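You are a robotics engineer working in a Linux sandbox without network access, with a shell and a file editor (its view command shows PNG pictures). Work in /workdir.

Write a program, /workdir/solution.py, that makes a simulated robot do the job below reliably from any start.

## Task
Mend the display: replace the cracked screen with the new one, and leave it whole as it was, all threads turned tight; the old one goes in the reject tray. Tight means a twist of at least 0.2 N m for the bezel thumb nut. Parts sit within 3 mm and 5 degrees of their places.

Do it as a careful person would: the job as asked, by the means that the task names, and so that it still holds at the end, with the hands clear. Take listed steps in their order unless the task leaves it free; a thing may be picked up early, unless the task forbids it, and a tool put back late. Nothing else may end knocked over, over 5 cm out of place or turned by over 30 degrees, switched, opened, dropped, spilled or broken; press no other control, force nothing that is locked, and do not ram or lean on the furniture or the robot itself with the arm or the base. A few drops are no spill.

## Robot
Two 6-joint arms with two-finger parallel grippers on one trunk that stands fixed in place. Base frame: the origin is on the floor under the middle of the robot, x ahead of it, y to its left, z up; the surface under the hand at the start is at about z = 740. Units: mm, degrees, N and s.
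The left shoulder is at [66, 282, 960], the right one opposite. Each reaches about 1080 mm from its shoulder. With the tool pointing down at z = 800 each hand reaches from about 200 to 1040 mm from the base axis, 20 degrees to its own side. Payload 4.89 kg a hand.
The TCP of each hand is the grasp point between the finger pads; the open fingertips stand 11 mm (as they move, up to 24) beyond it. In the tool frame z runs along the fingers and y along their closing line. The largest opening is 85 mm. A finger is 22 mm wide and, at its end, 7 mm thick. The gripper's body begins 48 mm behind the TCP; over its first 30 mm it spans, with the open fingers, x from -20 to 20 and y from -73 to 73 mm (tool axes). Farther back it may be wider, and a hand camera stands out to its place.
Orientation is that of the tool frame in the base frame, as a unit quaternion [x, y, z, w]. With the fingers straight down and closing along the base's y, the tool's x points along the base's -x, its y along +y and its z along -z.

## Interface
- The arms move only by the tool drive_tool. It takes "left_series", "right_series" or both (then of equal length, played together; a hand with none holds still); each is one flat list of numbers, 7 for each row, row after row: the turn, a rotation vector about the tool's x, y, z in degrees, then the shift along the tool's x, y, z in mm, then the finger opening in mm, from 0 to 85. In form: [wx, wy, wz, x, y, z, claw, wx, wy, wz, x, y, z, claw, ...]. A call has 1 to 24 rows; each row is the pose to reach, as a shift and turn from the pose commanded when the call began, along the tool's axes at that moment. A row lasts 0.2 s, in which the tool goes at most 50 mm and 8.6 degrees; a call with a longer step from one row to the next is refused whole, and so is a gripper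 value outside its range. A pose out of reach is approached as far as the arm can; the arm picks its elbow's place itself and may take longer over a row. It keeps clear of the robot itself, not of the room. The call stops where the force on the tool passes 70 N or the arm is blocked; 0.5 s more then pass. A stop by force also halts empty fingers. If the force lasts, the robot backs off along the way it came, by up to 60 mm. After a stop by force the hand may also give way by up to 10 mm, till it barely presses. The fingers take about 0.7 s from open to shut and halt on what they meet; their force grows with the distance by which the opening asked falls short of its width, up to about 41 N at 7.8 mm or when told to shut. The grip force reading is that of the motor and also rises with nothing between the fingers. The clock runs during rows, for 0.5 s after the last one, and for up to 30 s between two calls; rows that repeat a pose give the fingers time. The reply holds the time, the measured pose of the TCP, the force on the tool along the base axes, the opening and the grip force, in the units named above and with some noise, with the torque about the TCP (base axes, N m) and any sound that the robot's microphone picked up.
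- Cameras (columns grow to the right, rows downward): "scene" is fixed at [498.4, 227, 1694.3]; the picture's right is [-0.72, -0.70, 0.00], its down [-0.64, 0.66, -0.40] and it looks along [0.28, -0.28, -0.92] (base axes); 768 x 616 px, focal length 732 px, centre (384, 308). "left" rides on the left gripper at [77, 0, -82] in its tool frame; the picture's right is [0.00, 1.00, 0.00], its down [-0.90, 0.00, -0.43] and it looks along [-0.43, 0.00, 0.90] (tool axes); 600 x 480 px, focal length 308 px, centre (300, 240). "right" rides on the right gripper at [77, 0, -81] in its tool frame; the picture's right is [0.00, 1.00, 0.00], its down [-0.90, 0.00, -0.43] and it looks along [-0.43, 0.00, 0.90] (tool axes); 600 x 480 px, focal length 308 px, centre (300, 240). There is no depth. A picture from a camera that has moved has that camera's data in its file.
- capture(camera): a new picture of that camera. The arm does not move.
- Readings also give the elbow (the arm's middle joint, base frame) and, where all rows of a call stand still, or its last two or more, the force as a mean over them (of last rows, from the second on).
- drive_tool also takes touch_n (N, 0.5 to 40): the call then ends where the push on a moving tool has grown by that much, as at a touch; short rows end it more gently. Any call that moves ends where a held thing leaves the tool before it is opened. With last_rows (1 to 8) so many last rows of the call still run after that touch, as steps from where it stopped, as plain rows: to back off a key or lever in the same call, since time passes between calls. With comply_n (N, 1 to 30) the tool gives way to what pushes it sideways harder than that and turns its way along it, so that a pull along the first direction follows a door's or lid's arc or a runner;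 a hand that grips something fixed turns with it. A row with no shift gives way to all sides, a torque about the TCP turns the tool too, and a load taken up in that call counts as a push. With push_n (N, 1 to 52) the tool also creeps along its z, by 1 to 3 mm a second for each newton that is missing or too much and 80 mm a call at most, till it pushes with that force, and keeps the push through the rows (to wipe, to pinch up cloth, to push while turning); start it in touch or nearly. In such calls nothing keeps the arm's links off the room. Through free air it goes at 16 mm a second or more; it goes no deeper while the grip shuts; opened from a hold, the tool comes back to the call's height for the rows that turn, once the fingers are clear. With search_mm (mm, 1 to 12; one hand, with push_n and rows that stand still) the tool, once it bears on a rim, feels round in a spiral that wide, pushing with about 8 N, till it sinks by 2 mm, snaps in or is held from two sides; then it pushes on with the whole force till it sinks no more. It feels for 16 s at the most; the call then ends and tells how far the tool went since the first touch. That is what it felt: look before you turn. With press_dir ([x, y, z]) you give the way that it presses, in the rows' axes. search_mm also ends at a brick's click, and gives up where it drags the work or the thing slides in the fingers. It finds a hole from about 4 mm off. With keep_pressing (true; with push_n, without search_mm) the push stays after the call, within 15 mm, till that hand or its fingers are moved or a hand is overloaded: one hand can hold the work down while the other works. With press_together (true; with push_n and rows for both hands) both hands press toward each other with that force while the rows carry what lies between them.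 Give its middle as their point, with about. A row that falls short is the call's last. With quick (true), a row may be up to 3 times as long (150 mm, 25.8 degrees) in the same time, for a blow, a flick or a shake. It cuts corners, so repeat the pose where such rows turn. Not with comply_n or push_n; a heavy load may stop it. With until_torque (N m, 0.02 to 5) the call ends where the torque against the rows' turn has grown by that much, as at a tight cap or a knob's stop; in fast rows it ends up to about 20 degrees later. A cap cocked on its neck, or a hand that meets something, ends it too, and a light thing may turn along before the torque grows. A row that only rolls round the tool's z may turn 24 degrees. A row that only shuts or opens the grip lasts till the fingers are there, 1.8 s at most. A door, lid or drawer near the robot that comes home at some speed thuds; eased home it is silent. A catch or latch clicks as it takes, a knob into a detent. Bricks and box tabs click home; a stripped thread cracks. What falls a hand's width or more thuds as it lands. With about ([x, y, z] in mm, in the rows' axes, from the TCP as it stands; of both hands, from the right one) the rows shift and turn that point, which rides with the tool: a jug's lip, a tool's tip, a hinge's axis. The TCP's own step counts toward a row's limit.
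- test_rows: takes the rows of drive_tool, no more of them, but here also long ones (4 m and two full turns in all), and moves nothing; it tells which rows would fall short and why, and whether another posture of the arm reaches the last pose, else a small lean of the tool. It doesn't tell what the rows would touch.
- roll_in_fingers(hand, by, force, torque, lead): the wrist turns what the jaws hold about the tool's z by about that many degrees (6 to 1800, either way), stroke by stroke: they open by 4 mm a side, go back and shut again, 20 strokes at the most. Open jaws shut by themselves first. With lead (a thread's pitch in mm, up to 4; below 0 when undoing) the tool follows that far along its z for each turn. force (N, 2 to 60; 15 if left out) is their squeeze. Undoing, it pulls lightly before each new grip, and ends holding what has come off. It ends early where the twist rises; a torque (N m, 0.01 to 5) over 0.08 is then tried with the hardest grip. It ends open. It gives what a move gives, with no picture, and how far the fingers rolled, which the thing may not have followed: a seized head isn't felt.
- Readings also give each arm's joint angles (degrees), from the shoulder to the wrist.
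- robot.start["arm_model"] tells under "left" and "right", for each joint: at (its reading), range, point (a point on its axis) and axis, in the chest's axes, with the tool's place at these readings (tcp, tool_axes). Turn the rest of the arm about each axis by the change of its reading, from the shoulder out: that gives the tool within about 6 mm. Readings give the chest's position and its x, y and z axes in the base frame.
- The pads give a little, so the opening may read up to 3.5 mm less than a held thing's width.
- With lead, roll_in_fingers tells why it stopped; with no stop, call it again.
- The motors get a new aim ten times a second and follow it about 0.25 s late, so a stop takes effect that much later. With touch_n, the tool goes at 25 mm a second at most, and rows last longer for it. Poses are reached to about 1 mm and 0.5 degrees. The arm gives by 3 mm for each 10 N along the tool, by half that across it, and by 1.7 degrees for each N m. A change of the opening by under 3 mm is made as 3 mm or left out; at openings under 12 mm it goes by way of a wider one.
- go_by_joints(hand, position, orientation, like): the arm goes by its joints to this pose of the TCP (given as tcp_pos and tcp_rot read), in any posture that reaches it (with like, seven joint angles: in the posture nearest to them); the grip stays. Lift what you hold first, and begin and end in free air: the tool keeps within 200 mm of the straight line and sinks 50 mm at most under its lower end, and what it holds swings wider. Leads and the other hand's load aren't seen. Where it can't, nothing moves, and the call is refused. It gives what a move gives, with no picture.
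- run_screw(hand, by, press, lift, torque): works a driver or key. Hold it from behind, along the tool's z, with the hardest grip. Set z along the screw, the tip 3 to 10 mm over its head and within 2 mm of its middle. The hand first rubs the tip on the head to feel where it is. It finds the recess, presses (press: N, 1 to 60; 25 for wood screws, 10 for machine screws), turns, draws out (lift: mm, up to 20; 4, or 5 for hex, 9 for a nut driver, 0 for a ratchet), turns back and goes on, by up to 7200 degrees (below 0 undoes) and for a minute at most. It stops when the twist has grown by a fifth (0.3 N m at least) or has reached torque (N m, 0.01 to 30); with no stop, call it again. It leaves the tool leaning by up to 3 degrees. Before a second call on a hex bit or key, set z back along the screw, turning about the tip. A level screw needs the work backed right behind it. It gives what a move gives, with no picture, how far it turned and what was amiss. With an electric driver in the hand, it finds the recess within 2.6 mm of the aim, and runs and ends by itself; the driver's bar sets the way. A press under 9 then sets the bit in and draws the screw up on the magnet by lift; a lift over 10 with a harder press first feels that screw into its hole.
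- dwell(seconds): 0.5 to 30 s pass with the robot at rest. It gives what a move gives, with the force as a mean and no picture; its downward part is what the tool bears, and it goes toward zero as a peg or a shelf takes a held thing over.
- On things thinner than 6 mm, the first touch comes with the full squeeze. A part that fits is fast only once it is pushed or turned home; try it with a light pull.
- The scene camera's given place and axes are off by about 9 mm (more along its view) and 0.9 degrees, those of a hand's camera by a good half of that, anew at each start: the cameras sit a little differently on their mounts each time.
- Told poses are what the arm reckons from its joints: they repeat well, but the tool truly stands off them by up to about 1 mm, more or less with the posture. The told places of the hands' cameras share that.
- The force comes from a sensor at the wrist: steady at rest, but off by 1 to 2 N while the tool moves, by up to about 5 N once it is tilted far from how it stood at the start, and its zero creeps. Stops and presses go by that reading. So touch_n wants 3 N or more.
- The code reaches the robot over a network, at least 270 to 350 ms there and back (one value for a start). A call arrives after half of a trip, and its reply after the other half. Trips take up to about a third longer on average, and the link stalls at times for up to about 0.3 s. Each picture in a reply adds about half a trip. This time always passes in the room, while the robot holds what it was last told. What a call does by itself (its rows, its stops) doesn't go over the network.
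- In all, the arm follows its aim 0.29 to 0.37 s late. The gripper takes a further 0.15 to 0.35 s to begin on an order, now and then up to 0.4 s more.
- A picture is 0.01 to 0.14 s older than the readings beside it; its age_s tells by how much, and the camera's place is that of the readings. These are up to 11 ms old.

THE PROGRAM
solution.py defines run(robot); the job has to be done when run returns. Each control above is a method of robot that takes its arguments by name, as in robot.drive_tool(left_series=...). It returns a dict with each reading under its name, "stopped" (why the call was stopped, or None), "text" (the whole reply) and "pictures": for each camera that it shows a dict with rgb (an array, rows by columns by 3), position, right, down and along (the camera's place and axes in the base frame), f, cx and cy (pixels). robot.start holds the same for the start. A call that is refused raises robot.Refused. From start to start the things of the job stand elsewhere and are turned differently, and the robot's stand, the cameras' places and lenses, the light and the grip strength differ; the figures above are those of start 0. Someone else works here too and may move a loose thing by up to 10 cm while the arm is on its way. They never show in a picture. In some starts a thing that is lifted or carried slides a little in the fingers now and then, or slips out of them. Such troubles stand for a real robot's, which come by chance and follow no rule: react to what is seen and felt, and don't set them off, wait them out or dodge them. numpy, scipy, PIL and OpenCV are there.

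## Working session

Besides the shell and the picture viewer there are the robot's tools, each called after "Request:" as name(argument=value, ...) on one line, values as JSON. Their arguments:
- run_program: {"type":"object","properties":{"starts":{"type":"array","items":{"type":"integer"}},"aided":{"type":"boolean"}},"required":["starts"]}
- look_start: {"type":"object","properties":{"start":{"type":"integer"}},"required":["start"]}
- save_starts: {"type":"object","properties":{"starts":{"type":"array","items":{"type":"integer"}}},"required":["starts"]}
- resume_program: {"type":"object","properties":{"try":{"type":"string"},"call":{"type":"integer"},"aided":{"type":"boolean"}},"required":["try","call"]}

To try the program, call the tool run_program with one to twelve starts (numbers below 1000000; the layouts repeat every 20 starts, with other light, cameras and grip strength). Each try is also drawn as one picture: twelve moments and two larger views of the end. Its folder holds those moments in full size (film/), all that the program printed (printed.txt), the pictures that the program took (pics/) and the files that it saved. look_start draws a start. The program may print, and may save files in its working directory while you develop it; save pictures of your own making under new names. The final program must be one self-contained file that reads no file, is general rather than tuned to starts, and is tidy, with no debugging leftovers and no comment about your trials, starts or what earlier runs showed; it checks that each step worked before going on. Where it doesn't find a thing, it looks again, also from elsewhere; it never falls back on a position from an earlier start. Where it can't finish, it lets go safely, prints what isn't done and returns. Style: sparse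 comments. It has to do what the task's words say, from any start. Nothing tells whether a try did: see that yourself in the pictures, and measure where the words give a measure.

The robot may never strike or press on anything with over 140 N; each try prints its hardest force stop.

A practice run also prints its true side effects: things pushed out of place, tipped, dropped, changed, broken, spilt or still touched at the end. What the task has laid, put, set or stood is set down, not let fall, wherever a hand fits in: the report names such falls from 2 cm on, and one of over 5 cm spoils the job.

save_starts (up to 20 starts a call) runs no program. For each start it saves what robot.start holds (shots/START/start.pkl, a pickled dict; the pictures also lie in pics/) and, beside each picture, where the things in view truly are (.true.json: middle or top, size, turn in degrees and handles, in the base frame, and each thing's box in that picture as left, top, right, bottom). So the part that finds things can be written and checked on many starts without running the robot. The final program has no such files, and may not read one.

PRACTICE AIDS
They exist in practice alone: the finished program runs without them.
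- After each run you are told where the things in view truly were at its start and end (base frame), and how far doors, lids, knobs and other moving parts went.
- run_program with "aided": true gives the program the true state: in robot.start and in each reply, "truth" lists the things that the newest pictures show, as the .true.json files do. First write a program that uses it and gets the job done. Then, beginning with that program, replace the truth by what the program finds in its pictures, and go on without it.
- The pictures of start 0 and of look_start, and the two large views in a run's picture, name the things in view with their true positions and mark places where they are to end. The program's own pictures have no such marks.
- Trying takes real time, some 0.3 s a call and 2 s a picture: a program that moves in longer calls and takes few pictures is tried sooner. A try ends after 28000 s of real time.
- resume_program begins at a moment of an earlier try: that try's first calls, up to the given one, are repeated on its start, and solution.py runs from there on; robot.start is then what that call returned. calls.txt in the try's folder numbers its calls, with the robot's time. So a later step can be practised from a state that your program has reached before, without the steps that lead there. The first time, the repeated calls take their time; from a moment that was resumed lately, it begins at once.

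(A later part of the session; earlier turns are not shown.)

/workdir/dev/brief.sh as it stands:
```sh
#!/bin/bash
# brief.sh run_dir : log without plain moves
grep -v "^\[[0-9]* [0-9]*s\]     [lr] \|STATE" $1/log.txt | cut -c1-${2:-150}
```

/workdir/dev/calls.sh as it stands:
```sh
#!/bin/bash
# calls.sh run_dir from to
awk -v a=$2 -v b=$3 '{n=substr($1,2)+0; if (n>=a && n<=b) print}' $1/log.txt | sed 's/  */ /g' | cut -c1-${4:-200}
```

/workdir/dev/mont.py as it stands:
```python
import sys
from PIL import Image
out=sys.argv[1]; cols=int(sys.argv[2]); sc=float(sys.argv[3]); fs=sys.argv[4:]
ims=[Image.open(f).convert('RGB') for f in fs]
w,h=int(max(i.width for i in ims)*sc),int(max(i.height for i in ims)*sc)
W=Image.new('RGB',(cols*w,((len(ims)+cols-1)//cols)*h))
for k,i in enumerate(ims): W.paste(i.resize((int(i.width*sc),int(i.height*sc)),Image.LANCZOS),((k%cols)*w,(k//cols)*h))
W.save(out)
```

View /tmp/m.png

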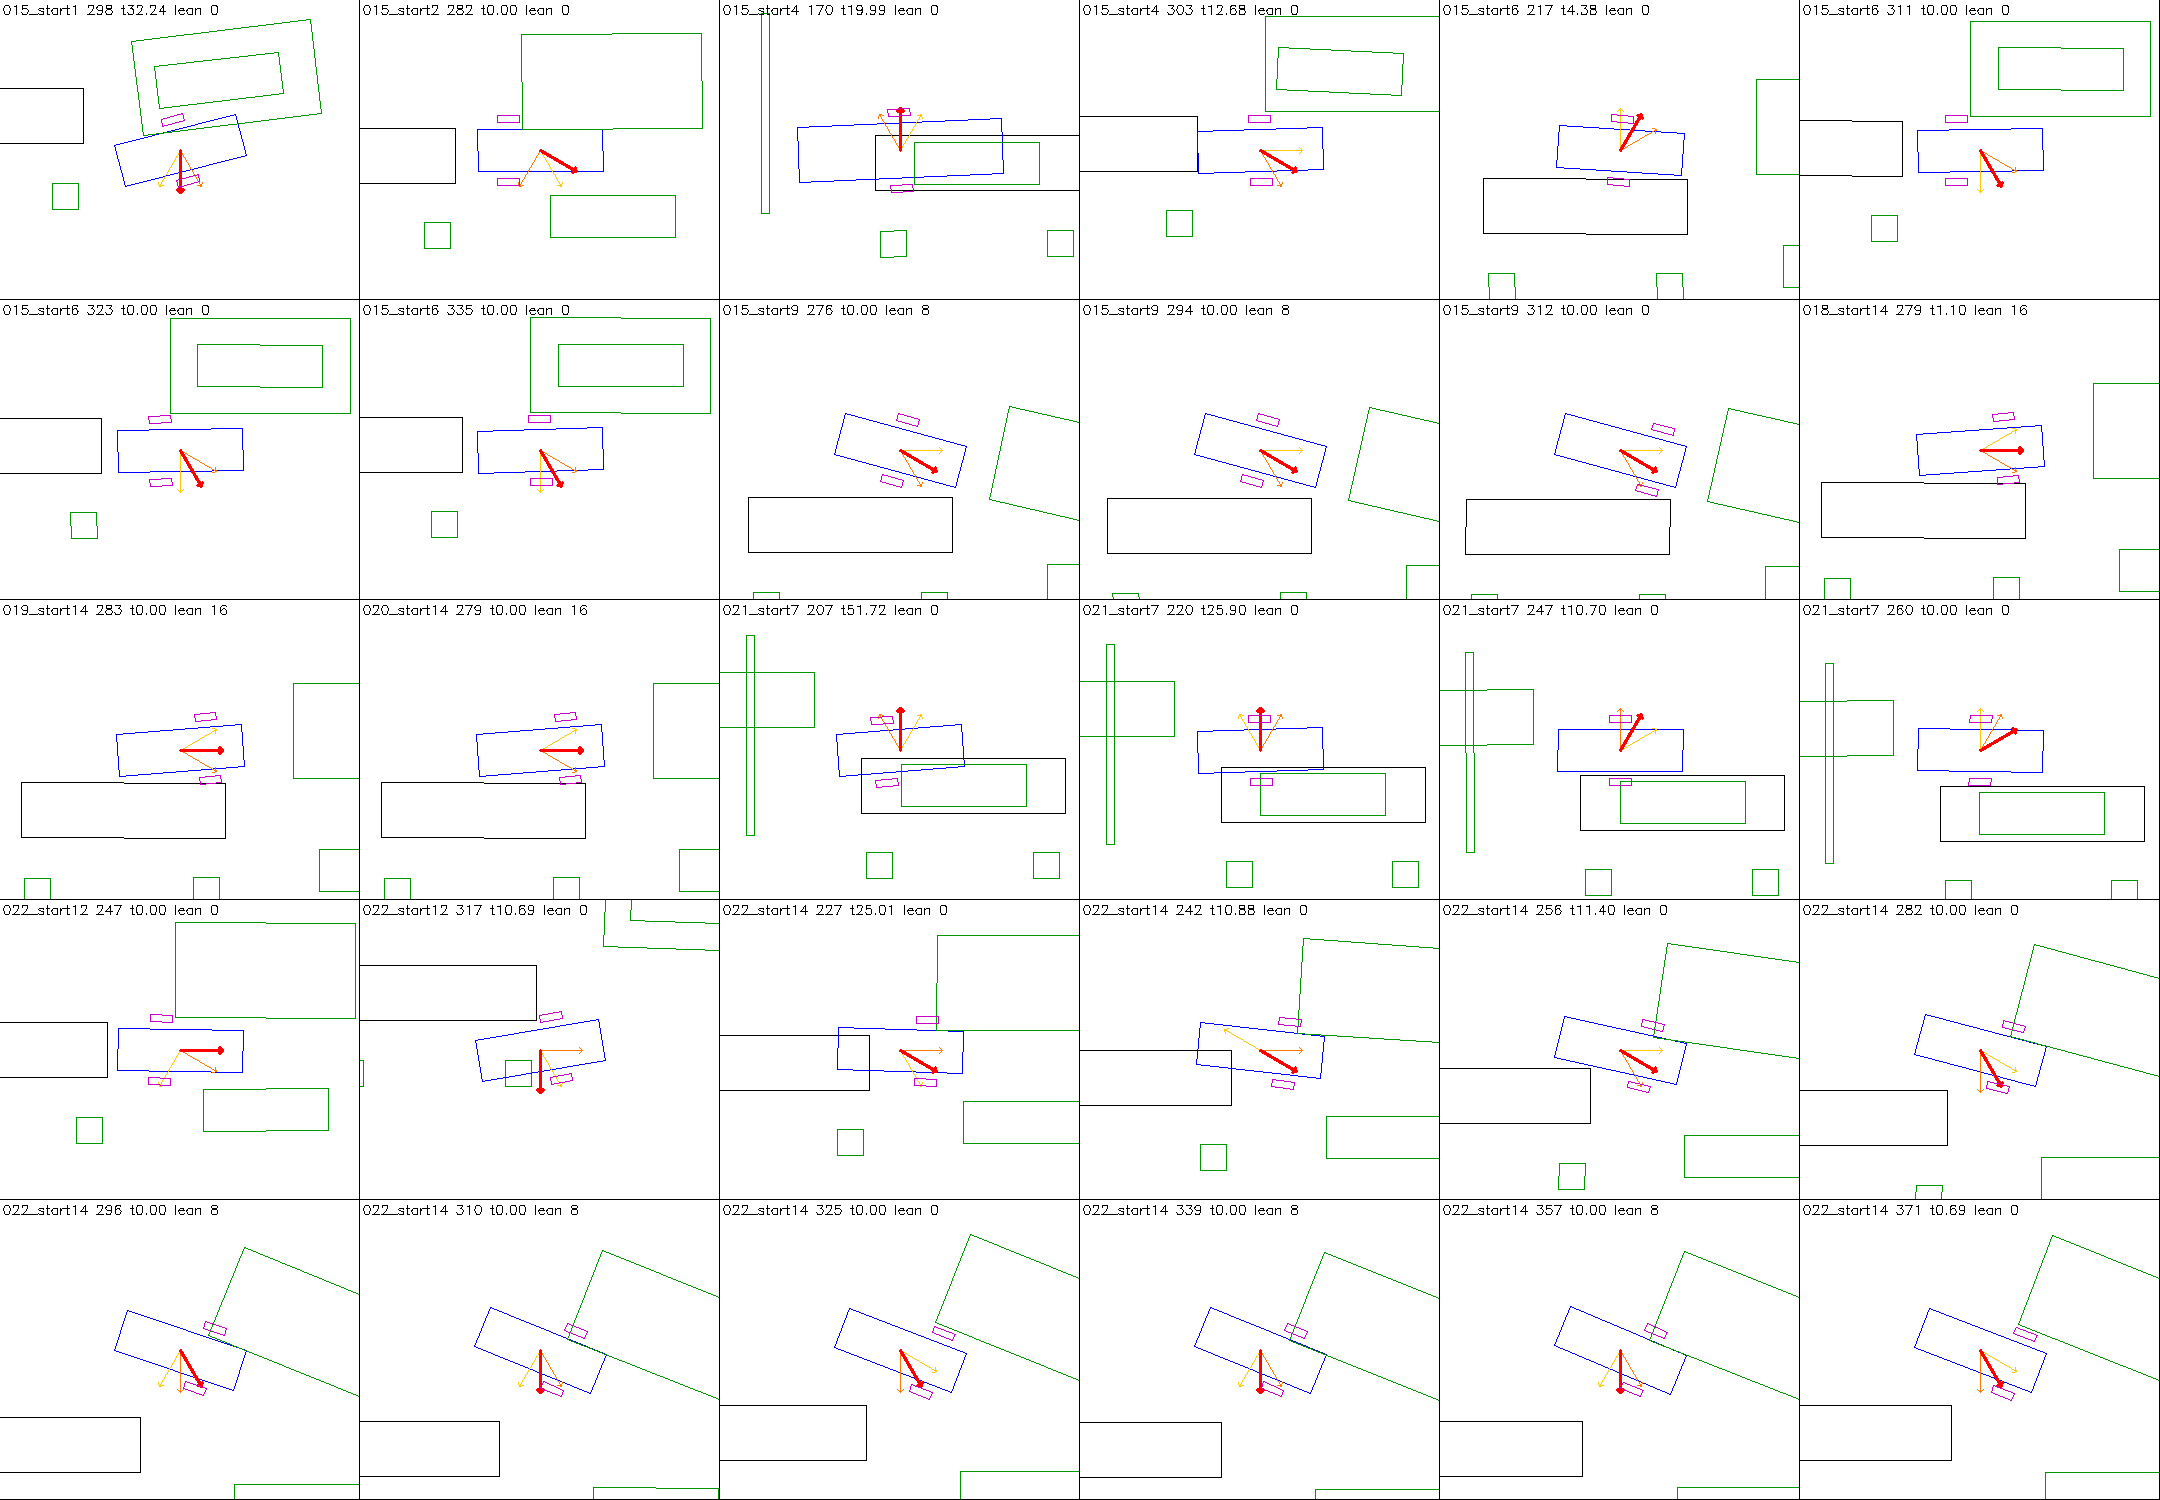

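```bash
cd /workdir; for s in 114 154 134; do echo "=== $s"; dev/brief.sh runs/026_start$s 170 | grep -n "DROP\|DRAG\|RETRY\|STEP" | cut -c1-150 | head -60; done
```

```text
=== 114
1:[0 0s] STEP left survey
11:[21 43s] STEP right survey
21:[42 90s] STEP right remove_nut
30:[88 200s] STEP left remove_nut
38:[135 316s] STEP left park bezel 35
45:[150 346s] DROP bezel [  0. 104.  73.]
47:[151 348s] RETRY the bezel slipped out of the fingers
56:[171 390s] STEP left park window -48
63:[190 422s] DROP window [-0. 35. 61.]
65:[191 424s] RETRY the window slipped out of the fingers
74:[212 466s] STEP right reject
81:[228 502s] DROP cracked screen [   0. -128.   65.]
83:[229 504s] RETRY the cracked screen slipped out of the fingers
87:[238 524s] RETRY the fingers met something beside the cracked screen
91:[243 531s] DRAG cracked screen [863.4 -112.1 784.7] yaw 270.81 tilt 24.57 sup 0.98
94:[253 556s] RETRY the fingers met something beside the cracked screen
98:[258 562s] DRAG cracked screen [864.3 -132.4 768.0] yaw 270.50 tilt 8.60 sup 0.99
101:[267 587s] RETRY the fingers met something beside the cracked screen
105:[272 593s] DRAG cracked screen [866.4 -150.1 759.3] yaw 270.49 tilt 0.00 sup 0.99
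108:[281 619s] RETRY the fingers met something beside the cracked screen
112:[286 625s] DRAG cracked screen [866.1 -177.8 759.3] yaw 270.51 tilt 0.00 sup 0.99
115:[295 650s] RETRY the fingers met something beside the cracked screen
119:[300 656s] DRAG cracked screen [866.2 -204.9 759.3] yaw 270.49 tilt 0.00 sup 0.99
122:[309 681s] RETRY the fingers met something beside the cracked screen
126:[314 688s] DRAG cracked screen [866.2 -177.9 759.3] yaw 270.44 tilt 0.00 sup 0.98
129:[323 714s] RETRY the fingers met something beside the cracked screen
133:[328 720s] DRAG cracked screen [858.9 -199.8 759.3] yaw 269.55 tilt 0.00 sup 0.99
136:[340 754s] RETRY the fingers missed the cracked screen
140:[352 779s] RETRY the fingers missed the cracked screen
144:[362 796s] RETRY the fingers met something beside the cracked screen
148:[367 802s] DRAG cracked screen [869.6 -222.9 759.3] yaw 269.74 tilt 0.00 sup 0.99
151:[377 829s] RETRY the fingers met something beside the cracked screen
155:[382 835s] DRAG cracked screen [859.0 -221.0 759.3] yaw 269.99 tilt 0.00 sup 0.99
158:[392 861s] RETRY the fingers met something beside the cracked screen
162:[397 867s] DRAG cracked screen [858.8 -220.8 759.3] yaw 270.01 tilt 0.00 sup 0.99
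165:[407 892s] RETRY the fingers met something beside the cracked screen
=== 154
1:[0 0s] STEP left survey
11:[20 43s] STEP right survey
21:[42 93s] STEP right remove_nut
30:[88 204s] STEP left remove_nut
38:[135 322s] STEP left park bezel 35
45:[150 350s] DROP bezel [-1. 38. 73.]
47:[151 352s] RETRY the bezel slipped out of the fingers
56:[172 406s] STEP left park window -48
63:[187 436s] DROP window [  0. 115.  61.]
65:[188 437s] RETRY the window slipped out of the fingers
74:[208 478s] STEP right reject
81:[224 517s] DROP cracked screen [  -0. -168.   64.]
83:[225 518s] RETRY the cracked screen slipped out of the fingers
87:[233 534s] RETRY the fingers met something beside the cracked screen
91:[238 541s] DRAG cracked screen [862.3 -145.2 761.2] yaw 270.51 tilt 3.55 sup 0.99
94:[247 566s] RETRY the fingers met something beside the cracked screen
98:[252 572s] DRAG cracked screen [862.9 -168.7 758.1] yaw 270.43 tilt 0.00 sup 0.98
101:[261 598s] RETRY the fingers met something beside the cracked screen
105:[266 605s] DRAG cracked screen [862.6 -196.5 758.1] yaw 270.42 tilt 0.00 sup 0.99
108:[275 631s] RETRY the fingers met something beside the cracked screen
112:[280 638s] DRAG cracked screen [863.1 -223.2 758.1] yaw 270.41 tilt 0.00 sup 0.99
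115:[289 664s] RETRY the fingers met something beside the cracked screen
119:[294 670s] DRAG cracked screen [858.5 -204.8 758.1] yaw 270.13 tilt 0.00 sup 0.99
122:[303 696s] RETRY the fingers met something beside the cracked screen
126:[308 702s] DRAG cracked screen [859.2 -177.7 758.1] yaw 270.13 tilt 0.00 sup 0.98
129:[320 737s] RETRY the fingers missed the cracked screen
133:[330 756s] RETRY the fingers met something beside the cracked screen
137:[335 762s] DRAG cracked screen [871.2 -154.9 758.1] yaw 270.22 tilt 0.00 sup 0.99
140:[344 786s] RETRY the fingers met something beside the cracked screen
144:[349 793s] DRAG cracked screen [871.1 -154.7 758.1] yaw 270.26 tilt 0.00 sup 0.99
147:[358 820s] RETRY the fingers met something beside the cracked screen
151:[363 826s] DRAG cracked screen [858.5 -178.0 758.1] yaw 270.24 tilt 0.00 sup 0.99
154:[372 852s] RETRY the fingers met something beside the cracked screen
158:[377 859s] DRAG cracked screen [858.6 -151.1 758.1] yaw 270.23 tilt 0.00 sup 0.99
161:[391 897s] RETRY the fingers missed the cracked screen
165:[405 926s] RETRY the fingers missed the cracked screen
=== 134
1:[0 0s] STEP left survey
11:[20 44s] STEP right survey
21:[42 92s] STEP right remove_nut
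30:[88 204s] STEP left remove_nut
38:[135 321s] STEP left park bezel 35
45:[150 353s] DROP bezel [ -0. 130.  73.]
47:[151 355s] RETRY the bezel slipped out of the fingers
56:[171 396s] STEP left park window -48
70:[193 441s] STEP right reject
77:[209 472s] DROP cracked screen [ -0. -16.  65.]
79:[210 475s] RETRY the cracked screen slipped out of the fingers
102:[243 539s] STEP right refit new screen empty housing
112:[259 572s] DROP new screen [   0. -125.   65.]
114:[260 574s] RETRY the new screen slipped out of the fingers
117:[267 588s] RETRY the fingers met something beside the new screen
120:[270 592s] DRAG new screen [863.7 -107.5 784.9] yaw 270.17 tilt 25.40 sup 0.99
123:[279 615s] RETRY the fingers met something beside the new screen
126:[282 619s] DRAG new screen [864.6 -129.1 767.8] yaw 270.06 tilt 9.01 sup 1.00
129:[292 645s] RETRY the fingers met something beside the new screen
132:[295 648s] DRAG new screen [857.8 -143.9 761.7] yaw 271.42 tilt 3.40 sup 1.00
135:[305 675s] RETRY the fingers met something beside the new screen
138:[308 679s] DRAG new screen [858.3 -166.4 758.6] yaw 271.91 tilt 0.00 sup 1.00
141:[317 704s] RETRY the fingers met something beside the new screen
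144:[320 708s] DRAG new screen [858.6 -182.7 758.6] yaw 271.77 tilt 0.00 sup 1.00
147:[329 734s] RETRY the fingers met something beside the new screen
150:[332 737s] DRAG new screen [858.7 -194.4 758.6] yaw 270.29 tilt 0.00 sup 1.00
153:[341 762s] RETRY the fingers met something beside the new screen
156:[344 766s] DRAG new screen [859.1 -196.6 758.6] yaw 269.98 tilt 0.00 sup 1.00
159:[353 791s] RETRY the fingers met something beside the new screen
162:[356 795s] DRAG new screen [858.4 -209.1 758.6] yaw 267.85 tilt 0.00 sup 1.00
165:[366 822s] RETRY the fingers met something beside the new screen
168:[369 825s] DRAG new screen [858.8 -197.1 758.6] yaw 269.11 tilt 0.00 sup 1.00
208:[436 956s] STEP left refit window housing
218:[453 993s] DROP window [ 0. 84. 61.]
220:[454 995s] RETRY the window slipped out of the fingers
252:[508 1097s] STEP left refit bezel housing
262:[526 1129s] DROP bezel [  0. 215.  73.]
264:[527 1131s] RETRY the bezel slipped out of the fingers
288:[572 1234s] STEP left screw_on
298:[624 1357s] STEP right screw_on
309:[687 1500s] STEP right tighten 0.11
311:[712 1538s] STEP left tighten 0.33
313:[740 1588s] STEP right tighten 0.33
315:[766 1630s] STEP left tighten 0.33
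```

```bash
cd /workdir; dev/brief.sh runs/026_start100 190 | grep "DROP\|DRAG\|RETRY\|STEP" | cut -c1-150 | head -60; ls runs/026_start100 | grep -v fit_ | head -40; ls runs/026_start100/fit_* | tail -40 | tr '\n' ' '
```

```text
[0 0s] STEP left survey
[20 40s] STEP right survey
[41 83s] STEP right remove_nut
[87 192s] STEP left remove_nut
[134 306s] STEP left park bezel 35
[151 337s] DROP bezel [ 0. 43. 73.]
[152 339s] RETRY the bezel slipped out of the fingers
[173 382s] STEP left park window -48
[188 408s] DROP window [-1. 44. 60.]
[189 409s] RETRY the window slipped out of the fingers
[210 451s] STEP right reject
[226 484s] DROP cracked screen [ -1. -72.  65.]
[227 486s] RETRY the cracked screen slipped out of the fingers
[233 496s] DRAG cracked screen [740.9 29.2 768.5] yaw 246.10 tilt 61.22 sup 0.75
[270 577s] STEP right refit new screen empty housing
[293 624s] DROP new screen [  0. -37.  65.]
[294 626s] RETRY the new screen slipped out of the fingers
[340 721s] STEP left refit window housing
[357 758s] DROP window [ 1. 96. 61.]
[358 760s] RETRY the window slipped out of the fingers
[362 765s] DRAG window [802.1 184.9 764.0] yaw 106.88 tilt 27.42 sup 1.00
[375 796s] RETRY the fingers met something beside the window
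[378 800s] DRAG window [802.5 184.9 763.6] yaw 107.14 tilt 27.18 sup 0.99
[387 824s] RETRY the fingers met something beside the window
[390 827s] DRAG window [802.5 184.5 763.6] yaw 107.48 tilt 27.11 sup 0.99
[401 854s] RETRY the fingers met something beside the window
[404 858s] DRAG window [804.1 179.8 764.0] yaw 108.01 tilt 27.22 sup 0.99
[413 882s] RETRY the fingers met something beside the window
[416 886s] DRAG window [803.7 180.3 763.6] yaw 108.46 tilt 27.14 sup 0.99
[427 914s] RETRY the fingers met something beside the window
[430 917s] DRAG window [803.7 180.2 763.8] yaw 108.81 tilt 27.17 sup 0.99
[441 945s] RETRY the fingers met something beside the window
[444 949s] DRAG window [802.8 182.9 763.6] yaw 109.61 tilt 27.15 sup 1.00
[454 976s] RETRY the fingers met something beside the window
[457 980s] DRAG window [796.9 198.8 763.7] yaw 110.66 tilt 27.22 sup 0.99
[466 1004s] RETRY the fingers met something beside the window
[469 1007s] DRAG window [796.9 198.4 763.7] yaw 110.84 tilt 27.16 sup 0.99
[480 1035s] RETRY the fingers met something beside the window
[483 1038s] DRAG window [797.0 198.1 763.6] yaw 111.11 tilt 27.09 sup 0.99
[492 1062s] RETRY the fingers met something beside the window
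[495 1066s] DRAG window [797.0 198.4 763.8] yaw 111.21 tilt 27.22 sup 1.00
[508 1097s] RETRY the fingers met something beside the window
[511 1101s] DRAG window [799.2 191.8 763.6] yaw 112.40 tilt 27.16 sup 0.99
[524 1132s] RETRY the fingers met something beside the window
[527 1136s] DRAG window [799.5 191.3 763.7] yaw 112.86 tilt 27.06 sup 1.00
[537 1162s] RETRY the fingers met something beside the window
calls.txt
film
film.png
log.txt
pics
printed.txt
solution.py
state_00.pkl
state_01.pkl
state_02.pkl
state_03.pkl
state_04.pkl
state_05.pkl
state_06.pkl
state_07.pkl
state_08.pkl
runs/026_start100/fit_0292_049.jpg runs/026_start100/fit_0298_050.jpg runs/026_start100/fit_0307_051.jpg runs/026_start100/fit_0311_052.jpg runs/026_start100/fit_0318_053.jpg runs/026_start100/fit_0320_054.jpg runs/026_start100/fit_0329_055.jpg runs/026_start100/fit_0331_056.jpg runs/026_start100/fit_0333_057.jpg runs/026_start100/fit_0340_058.jpg runs/026_start100/fit_0343_059.jpg runs/026_start100/fit_0345_060.jpg runs/026_start100/fit_0354_061.jpg runs/026_start100/fit_0356_062.jpg runs/026_start100/fit_0362_063.jpg runs/026_start100/fit_0369_064.jpg runs/026_start100/fit_0378_065.jpg runs/026_start100/fit_0385_066.jpg runs/026_start100/fit_0390_067.jpg runs/026_start100/fit_0397_068.jpg runs/026_start100/fit_0404_069.jpg runs/026_start100/fit_0411_070.jpg runs/026_start100/fit_0416_071.jpg runs/026_start100/fit_0423_072.jpg runs/026_start100/fit_0430_073.jpg runs/026_start100/fit_0437_074.jpg runs/026_start100/fit_0444_075.jpg runs/026_start100/fit_0451_076.jpg runs/026_start100/fit_0457_077.jpg runs/026_start100/fit_0464_078.jpg runs/026_start100/fit_0469_079.jpg runs/026_start100/fit_0476_080.jpg runs/026_start100/fit_0483_081.jpg runs/026_start100/fit_0490_082.jpg runs/026_start100/fit_0495_083.jpg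 runs/026_start100/fit_0502_084.jpg runs/026_start100/fit_0511_085.jpg runs/026_start100/fit_0518_086.jpg runs/026_start100/fit_0527_087.jpg runs/026_start100/fit_0534_088.jpg 
```

```bash
cd /workdir; grep -h "DRAG" runs/0[12]*_start*/log.txt | awk '{for(i=1;i<=NF;i++) if($i=="tilt") print int($(i+1)/5)*5}' | sort -n | uniq -c; for f in runs/0[12]*_start*/log.txt; do awk -v f=$f '/DRAG/{for(i=1;i<=NF;i++) if($i=="tilt" && $(i+1)>15) print f, $0}' $f; done | cut -c1-160
```

```text
     57 0
      4 5
      8 10
      1 15
      1 20
     17 25
      2 30
      1 50
      1 60
runs/013_start5/log.txt [235 524s] DRAG cracked screen [754.7 35.7 765.0] yaw 269.72 tilt 32.53 sup 0.61
runs/015_start1/log.txt [298 621s] DRAG new screen [778.6 -224.0 772.6] yaw 284.51 tilt 32.24 sup 0.76
runs/015_start4/log.txt [170 397s] DRAG bezel [726.1 101.6 788.6] yaw 92.29 tilt 19.99 sup 0.88
runs/021_start7/log.txt [207 449s] DRAG window [798.3 137.8 773.0] yaw 94.75 tilt 51.72 sup 0.76
runs/021_start7/log.txt [220 482s] DRAG window [807.3 137.5 764.3] yaw 91.58 tilt 25.90 sup 0.96
runs/022_start14/log.txt [227 507s] DRAG cracked screen [875.4 -109.5 783.7] yaw 268.09 tilt 25.01 sup 0.98
runs/026_start100/log.txt [233 496s] DRAG cracked screen [740.9 29.2 768.5] yaw 246.10 tilt 61.22 sup 0.75
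runs/026_start100/log.txt [362 765s] DRAG window [802.1 184.9 764.0] yaw 106.88 tilt 27.42 sup 1.00
runs/026_start100/log.txt [378 800s] DRAG window [802.5 184.9 763.6] yaw 107.14 tilt 27.18 sup 0.99
runs/026_start100/log.txt [390 827s] DRAG window [802.5 184.5 763.6] yaw 107.48 tilt 27.11 sup 0.99
runs/026_start100/log.txt [404 858s] DRAG window [804.1 179.8 764.0] yaw 108.01 tilt 27.22 sup 0.99
runs/026_start100/log.txt [416 886s] DRAG window [803.7 180.3 763.6] yaw 108.46 tilt 27.14 sup 0.99
runs/026_start100/log.txt [430 917s] DRAG window [803.7 180.2 763.8] yaw 108.81 tilt 27.17 sup 0.99
runs/026_start100/log.txt [444 949s] DRAG window [802.8 182.9 763.6] yaw 109.61 tilt 27.15 sup 1.00
runs/026_start100/log.txt [457 980s] DRAG window [796.9 198.8 763.7] yaw 110.66 tilt 27.22 sup 0.99
runs/026_start100/log.txt [469 1007s] DRAG window [796.9 198.4 763.7] yaw 110.84 tilt 27.16 sup 0.99
runs/026_start100/log.txt [483 1038s] DRAG window [797.0 198.1 763.6] yaw 111.11 tilt 27.09 sup 0.99
runs/026_start100/log.txt [495 1066s] DRAG window [797.0 198.4 763.8] yaw 111.21 tilt 27.22 sup 1.00
runs/026_start100/log.txt [511 1101s] DRAG window [799.2 191.8 763.6] yaw 112.40 tilt 27.16 sup 0.99
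runs/026_start100/log.txt [527 1136s] DRAG window [799.5 191.3 763.7] yaw 112.86 tilt 27.06 sup 1.00
runs/026_start101/log.txt [220 473s] DRAG cracked screen [766.0 -128.9 766.5] yaw 290.53 tilt 26.05 sup 0.96
runs/026_start114/log.txt [243 531s] DRAG cracked screen [863.4 -112.1 784.7] yaw 270.81 tilt 24.57 sup 0.98
runs/026_start134/log.txt [270 592s] DRAG new screen [863.7 -107.5 784.9] yaw 270.17 tilt 25.40 sup 0.99
```

```bash
cd /workdir; python dev/mont.py /tmp/m.png 2 1 runs/026_start100/fit_0362_063.jpg runs/026_start100/fit_0457_077.jpg $(ls runs/026_start100/fit_023[0-3]* | tail -1) $(ls runs/026_start101/fit_02[12]* | head -3| tail -1); dev/calls.sh runs/026_start100 360 378 220; dev/brief.sh runs/026_start101 190 | grep -A14 "DRAG cracked" | head -30
```

```text
[360 764s] l 5 claw 58.0 tcp [762. 171.9 853.2] err [-0.44 -0.09 -0.1 ] h 90.3 tilt 0.2 F [0.48 0.23 0.78] M [-0.05 0.07 -0.03] open 58.0 
[361 765s] l 3 claw 85 tcp [762.9 171.6 870.1] err [ 0.31 -0.35 0.12] h 90.3 tilt 0.3 F [0.28 0.77 0.4 ] M [-0.05 0.11 -0.01] open 84.8 
[362 765s] spot window #2 [802.1 184.9 764.0] yaw 106.88 tilt 27.42 sup 1.00 TRUE [803.0, 184.0, 762.0] yaw -73.0 tilt 28 z [750.0, 774.0] 
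[362 765s] level window NOT LEVEL
[362 765s] DRAG window [802.1 184.9 764.0] yaw 106.88 tilt 27.42 sup 1.00
[363 768s] l 5 claw 20 tcp [802.1 184.7 835. ] err [-0.02 -0.24 0.02] h 106.7 tilt 0.2 F [ 0.24 -0.27 1.12] M [ 0.08 0. -0.01] open 19.6 
[364 772s] l 18 {'touch_n': 3.5} claw 20 tcp [802.3 184.5 795.7] err [ 0.18 -0.43 -0. ] h 106.7 tilt 0.2 F [0.4 0.6 2.1] M [-0.08 0. 0.01] open 19.6 stopped in row 16 (left hand): the force on the tool changed by as much
[365 778s] l 24 {'push_n': 6.0} claw 20 tcp [830. 185. 781.] err [0. 0. 0.] h 106.7 tilt 0.2 F [0.2 0.2 2.8] M [-0.03 0.09 0.01] open 19.6 it fell short
[366 780s] l 5 claw 20 tcp [830. 185. 805.] err [-0.12 0.07 0.8 ] h 106.7 tilt 0.2 F [0.59 0.31 0.58] M [-0.02 0.11 -0.01] open 19.6 
[367 781s] l 3 claw 20 tcp [830.1 184.8 836.1] err [ 0.01 -0.15 1.12] h 106.7 tilt 0.2 F [-0.19 0.36 0.58] M [ 0.03 0.04 -0.01] open 19.6 
[368 783s] l 3 claw 85 tcp [801.9 184.8 835.6] err [-0.22 -0.14 0.62] h 107.1 tilt 0.1 F [0.71 0.55 0.83] M [-0.06 0.16 0.01] open 85.2 
[369 783s] spot window #1 [802.6 184.6 763.9] yaw 107.16 tilt 27.21 sup 1.00 TRUE [803.0, 184.0, 762.0] yaw -73.0 tilt 27 z [750.0, 774.0] 
[369 783s] level window NOT LEVEL
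[370 786s] l 6 claw 56 tcp [816.1 188.5 835. ] err [0.36 0.04 0.02] h 105.0 tilt 27.3 F [-1.76 0.96 1.87] M [-0.07 -0.12 0.08] open 56.4 
[371 789s] l 9 {'touch_n': 5} claw 56 tcp [815.6 188.4 790.9] err [-0.14 -0.06 0.44] h 105.0 tilt 27.3 F [-1.1 1.1 0.8] M [-0.11 -0.17 0.09] open 56.4 
[372 791s] l 4 {'touch_n': 5} claw 56 tcp [811.5 187.4 782.1] err [0.9 0.44 2.04] h 105.0 tilt 27.0 F [0.6 2.6 3.9] M [-0.1 -0.3 0.15] open 56.4 
[373 793s] l 3 claw 48 tcp [811. 187.5 781.7] err [0.4 0.54 1.64] h 105.2 tilt 26.9 F [-0.83 2.57 3.62] M [-0.05 -0.26 0.13] open 48.4 
[374 794s] l 3 claw 48 tcp [811.3 187.6 781.3] err [0.7 0.64 2.39] h 105.2 tilt 26.8 F [-0.72 3.9 5.37] M [-0.03 -0.24 0.13] open 48.8 
[375 796s] l 3 claw 48 tcp [811.2 187.6 781.3] err [0.6 0.64 2.39] h 105.3 tilt 26.8 F [-0.75 3.9 5.31] M [-0.06 -0.28 0.15] open 48.8 
[375 796s] RETRY the fingers met something beside the window
[376 797s] l 4 claw 48 tcp [810.8 186.6 835.6] err [ 0.2 -0.36 0.62] h 105.1 tilt 27.0 F [-1.09 0.87 1.04] M [-0.05 -0.1 0.04] open 48.4 
[377 800s] l 6 claw 85 tcp [802.6 185. 835.5] err [-0.01 0.38 0.52] h 107.1 tilt 0.1 F [0.95 0.72 1.19] M [-0.02 0.09 0. ] open 85.2 
[378 800s] spot window #1 [802.5 184.9 763.6] yaw 107.14 tilt 27.18 sup 0.99 TRUE [803.0, 184.0, 762.0] yaw -73.0 tilt 27 z [750.0, 774.0] 
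[378 800s] level window NOT LEVEL
[378 800s] DRAG window [802.5 184.9 763.6] yaw 107.14 tilt 27.18 sup 0.99
[220 473s] DRAG cracked screen [766.0 -128.9 766.5] yaw 290.53 tilt 26.05 sup 0.96
[227 496s]   spot screen #2 [751.7 -138.0 757.8] yaw 289.23 tilt 0.45 sup 0.94  TRUE [752.0, -138.0, 754.0] yaw -71.0 tilt 0 z [750.0, 759.0] 
[227 496s]   level screen [751.8 -138.1 758.7] yaw 289.24 tilt 0.00 sup 0.96
[230 504s] RETRY the fingers met something beside the cracked screen
[233 508s]   spot tray #1 [852.4 -273.2 775.7] yaw 97.83 tilt 0.00 sup 1.00  TRUE [853.0, -273.0, 763.0] yaw 98.0 tilt 0 z [750.0, 776.0] 
[235 511s]   spot screen #1 [751.8 -138.0 758.0] yaw 289.28 tilt 0.17 sup 0.94  TRUE [752.0, -138.0, 754.0] yaw -71.0 tilt 0 z [750.0, 759.0] 
[235 511s]   level screen [751.9 -138.2 758.7] yaw 289.36 tilt 0.00 sup 0.94
[235 511s] DRAG cracked screen [751.9 -138.2 758.7] yaw 289.36 tilt 0.00 sup 0.94
[242 530s]   spot screen #2 [724.8 -137.6 757.8] yaw 289.16 tilt 0.21 sup 1.00  TRUE [725.0, -138.0, 754.0] yaw -71.0 tilt 0 z [750.0, 759.0] 
[242 530s]   level screen [725.0 -137.8 758.7] yaw 289.15 tilt 0.00 sup 1.00
[251 547s]   level screen [724.7 -137.2 791.6] yaw 288.98 tilt 0.00 sup 0.98
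[251 547s]   spot screen held [724.7 -137.2 791.6] yaw 288.98 tilt 0.00 sup 0.98  TRUE [725.0, -138.0, 788.0] yaw -71.0 tilt 0 z [783.0, 792.0]
[251 547s]   grip [-26.77   0.02  15.66] [0.09 0.01 0.29]
[253 556s]   level screen [851.9 -273.4 791.9] yaw 278.03 tilt 0.00 sup 0.98
[253 556s]   spot screen held [851.9 -273.4 791.9] yaw 278.03 tilt 0.00 sup 0.98  TRUE [852.0, -274.0, 788.0] yaw -82.0 tilt 0 z [783.0, 792.0]
[253 556s]   grip [-26.83   0.05  15.66] [ 0.25 -0.03  0.24]
[254 556s]   spot tray #4 [852.0 -271.2 775.7] yaw 97.82 tilt 0.00 sup 0.75  TRUE [853.0, -273.0, 763.0] yaw 98.0 tilt 0 z [750.0, 776.0] 
[255 556s]   level screen [851.9 -273.4 791.9] yaw 278.04 tilt 0.00 sup 0.98
[255 556s]   spot screen held [851.9 -273.4 791.9] yaw 278.04 tilt 0.00 sup 0.98  TRUE [852.0, -274.0, 788.0] yaw -82.0 tilt 0 z [783.0, 792.0]
[255 556s]   grip [-26.83   0.04  15.66] [ 0.25 -0.03  0.23]
[257 559s]   level screen [851.4 -271.6 791.6] yaw 277.55 tilt 0.00 sup 0.98
[257 559s]   spot screen held [851.4 -271.6 791.6] yaw 277.55 tilt 0.00 sup 0.98  TRUE [852.0, -272.0, 788.0] yaw -83.0 tilt 0 z [783.0, 792.0]
```

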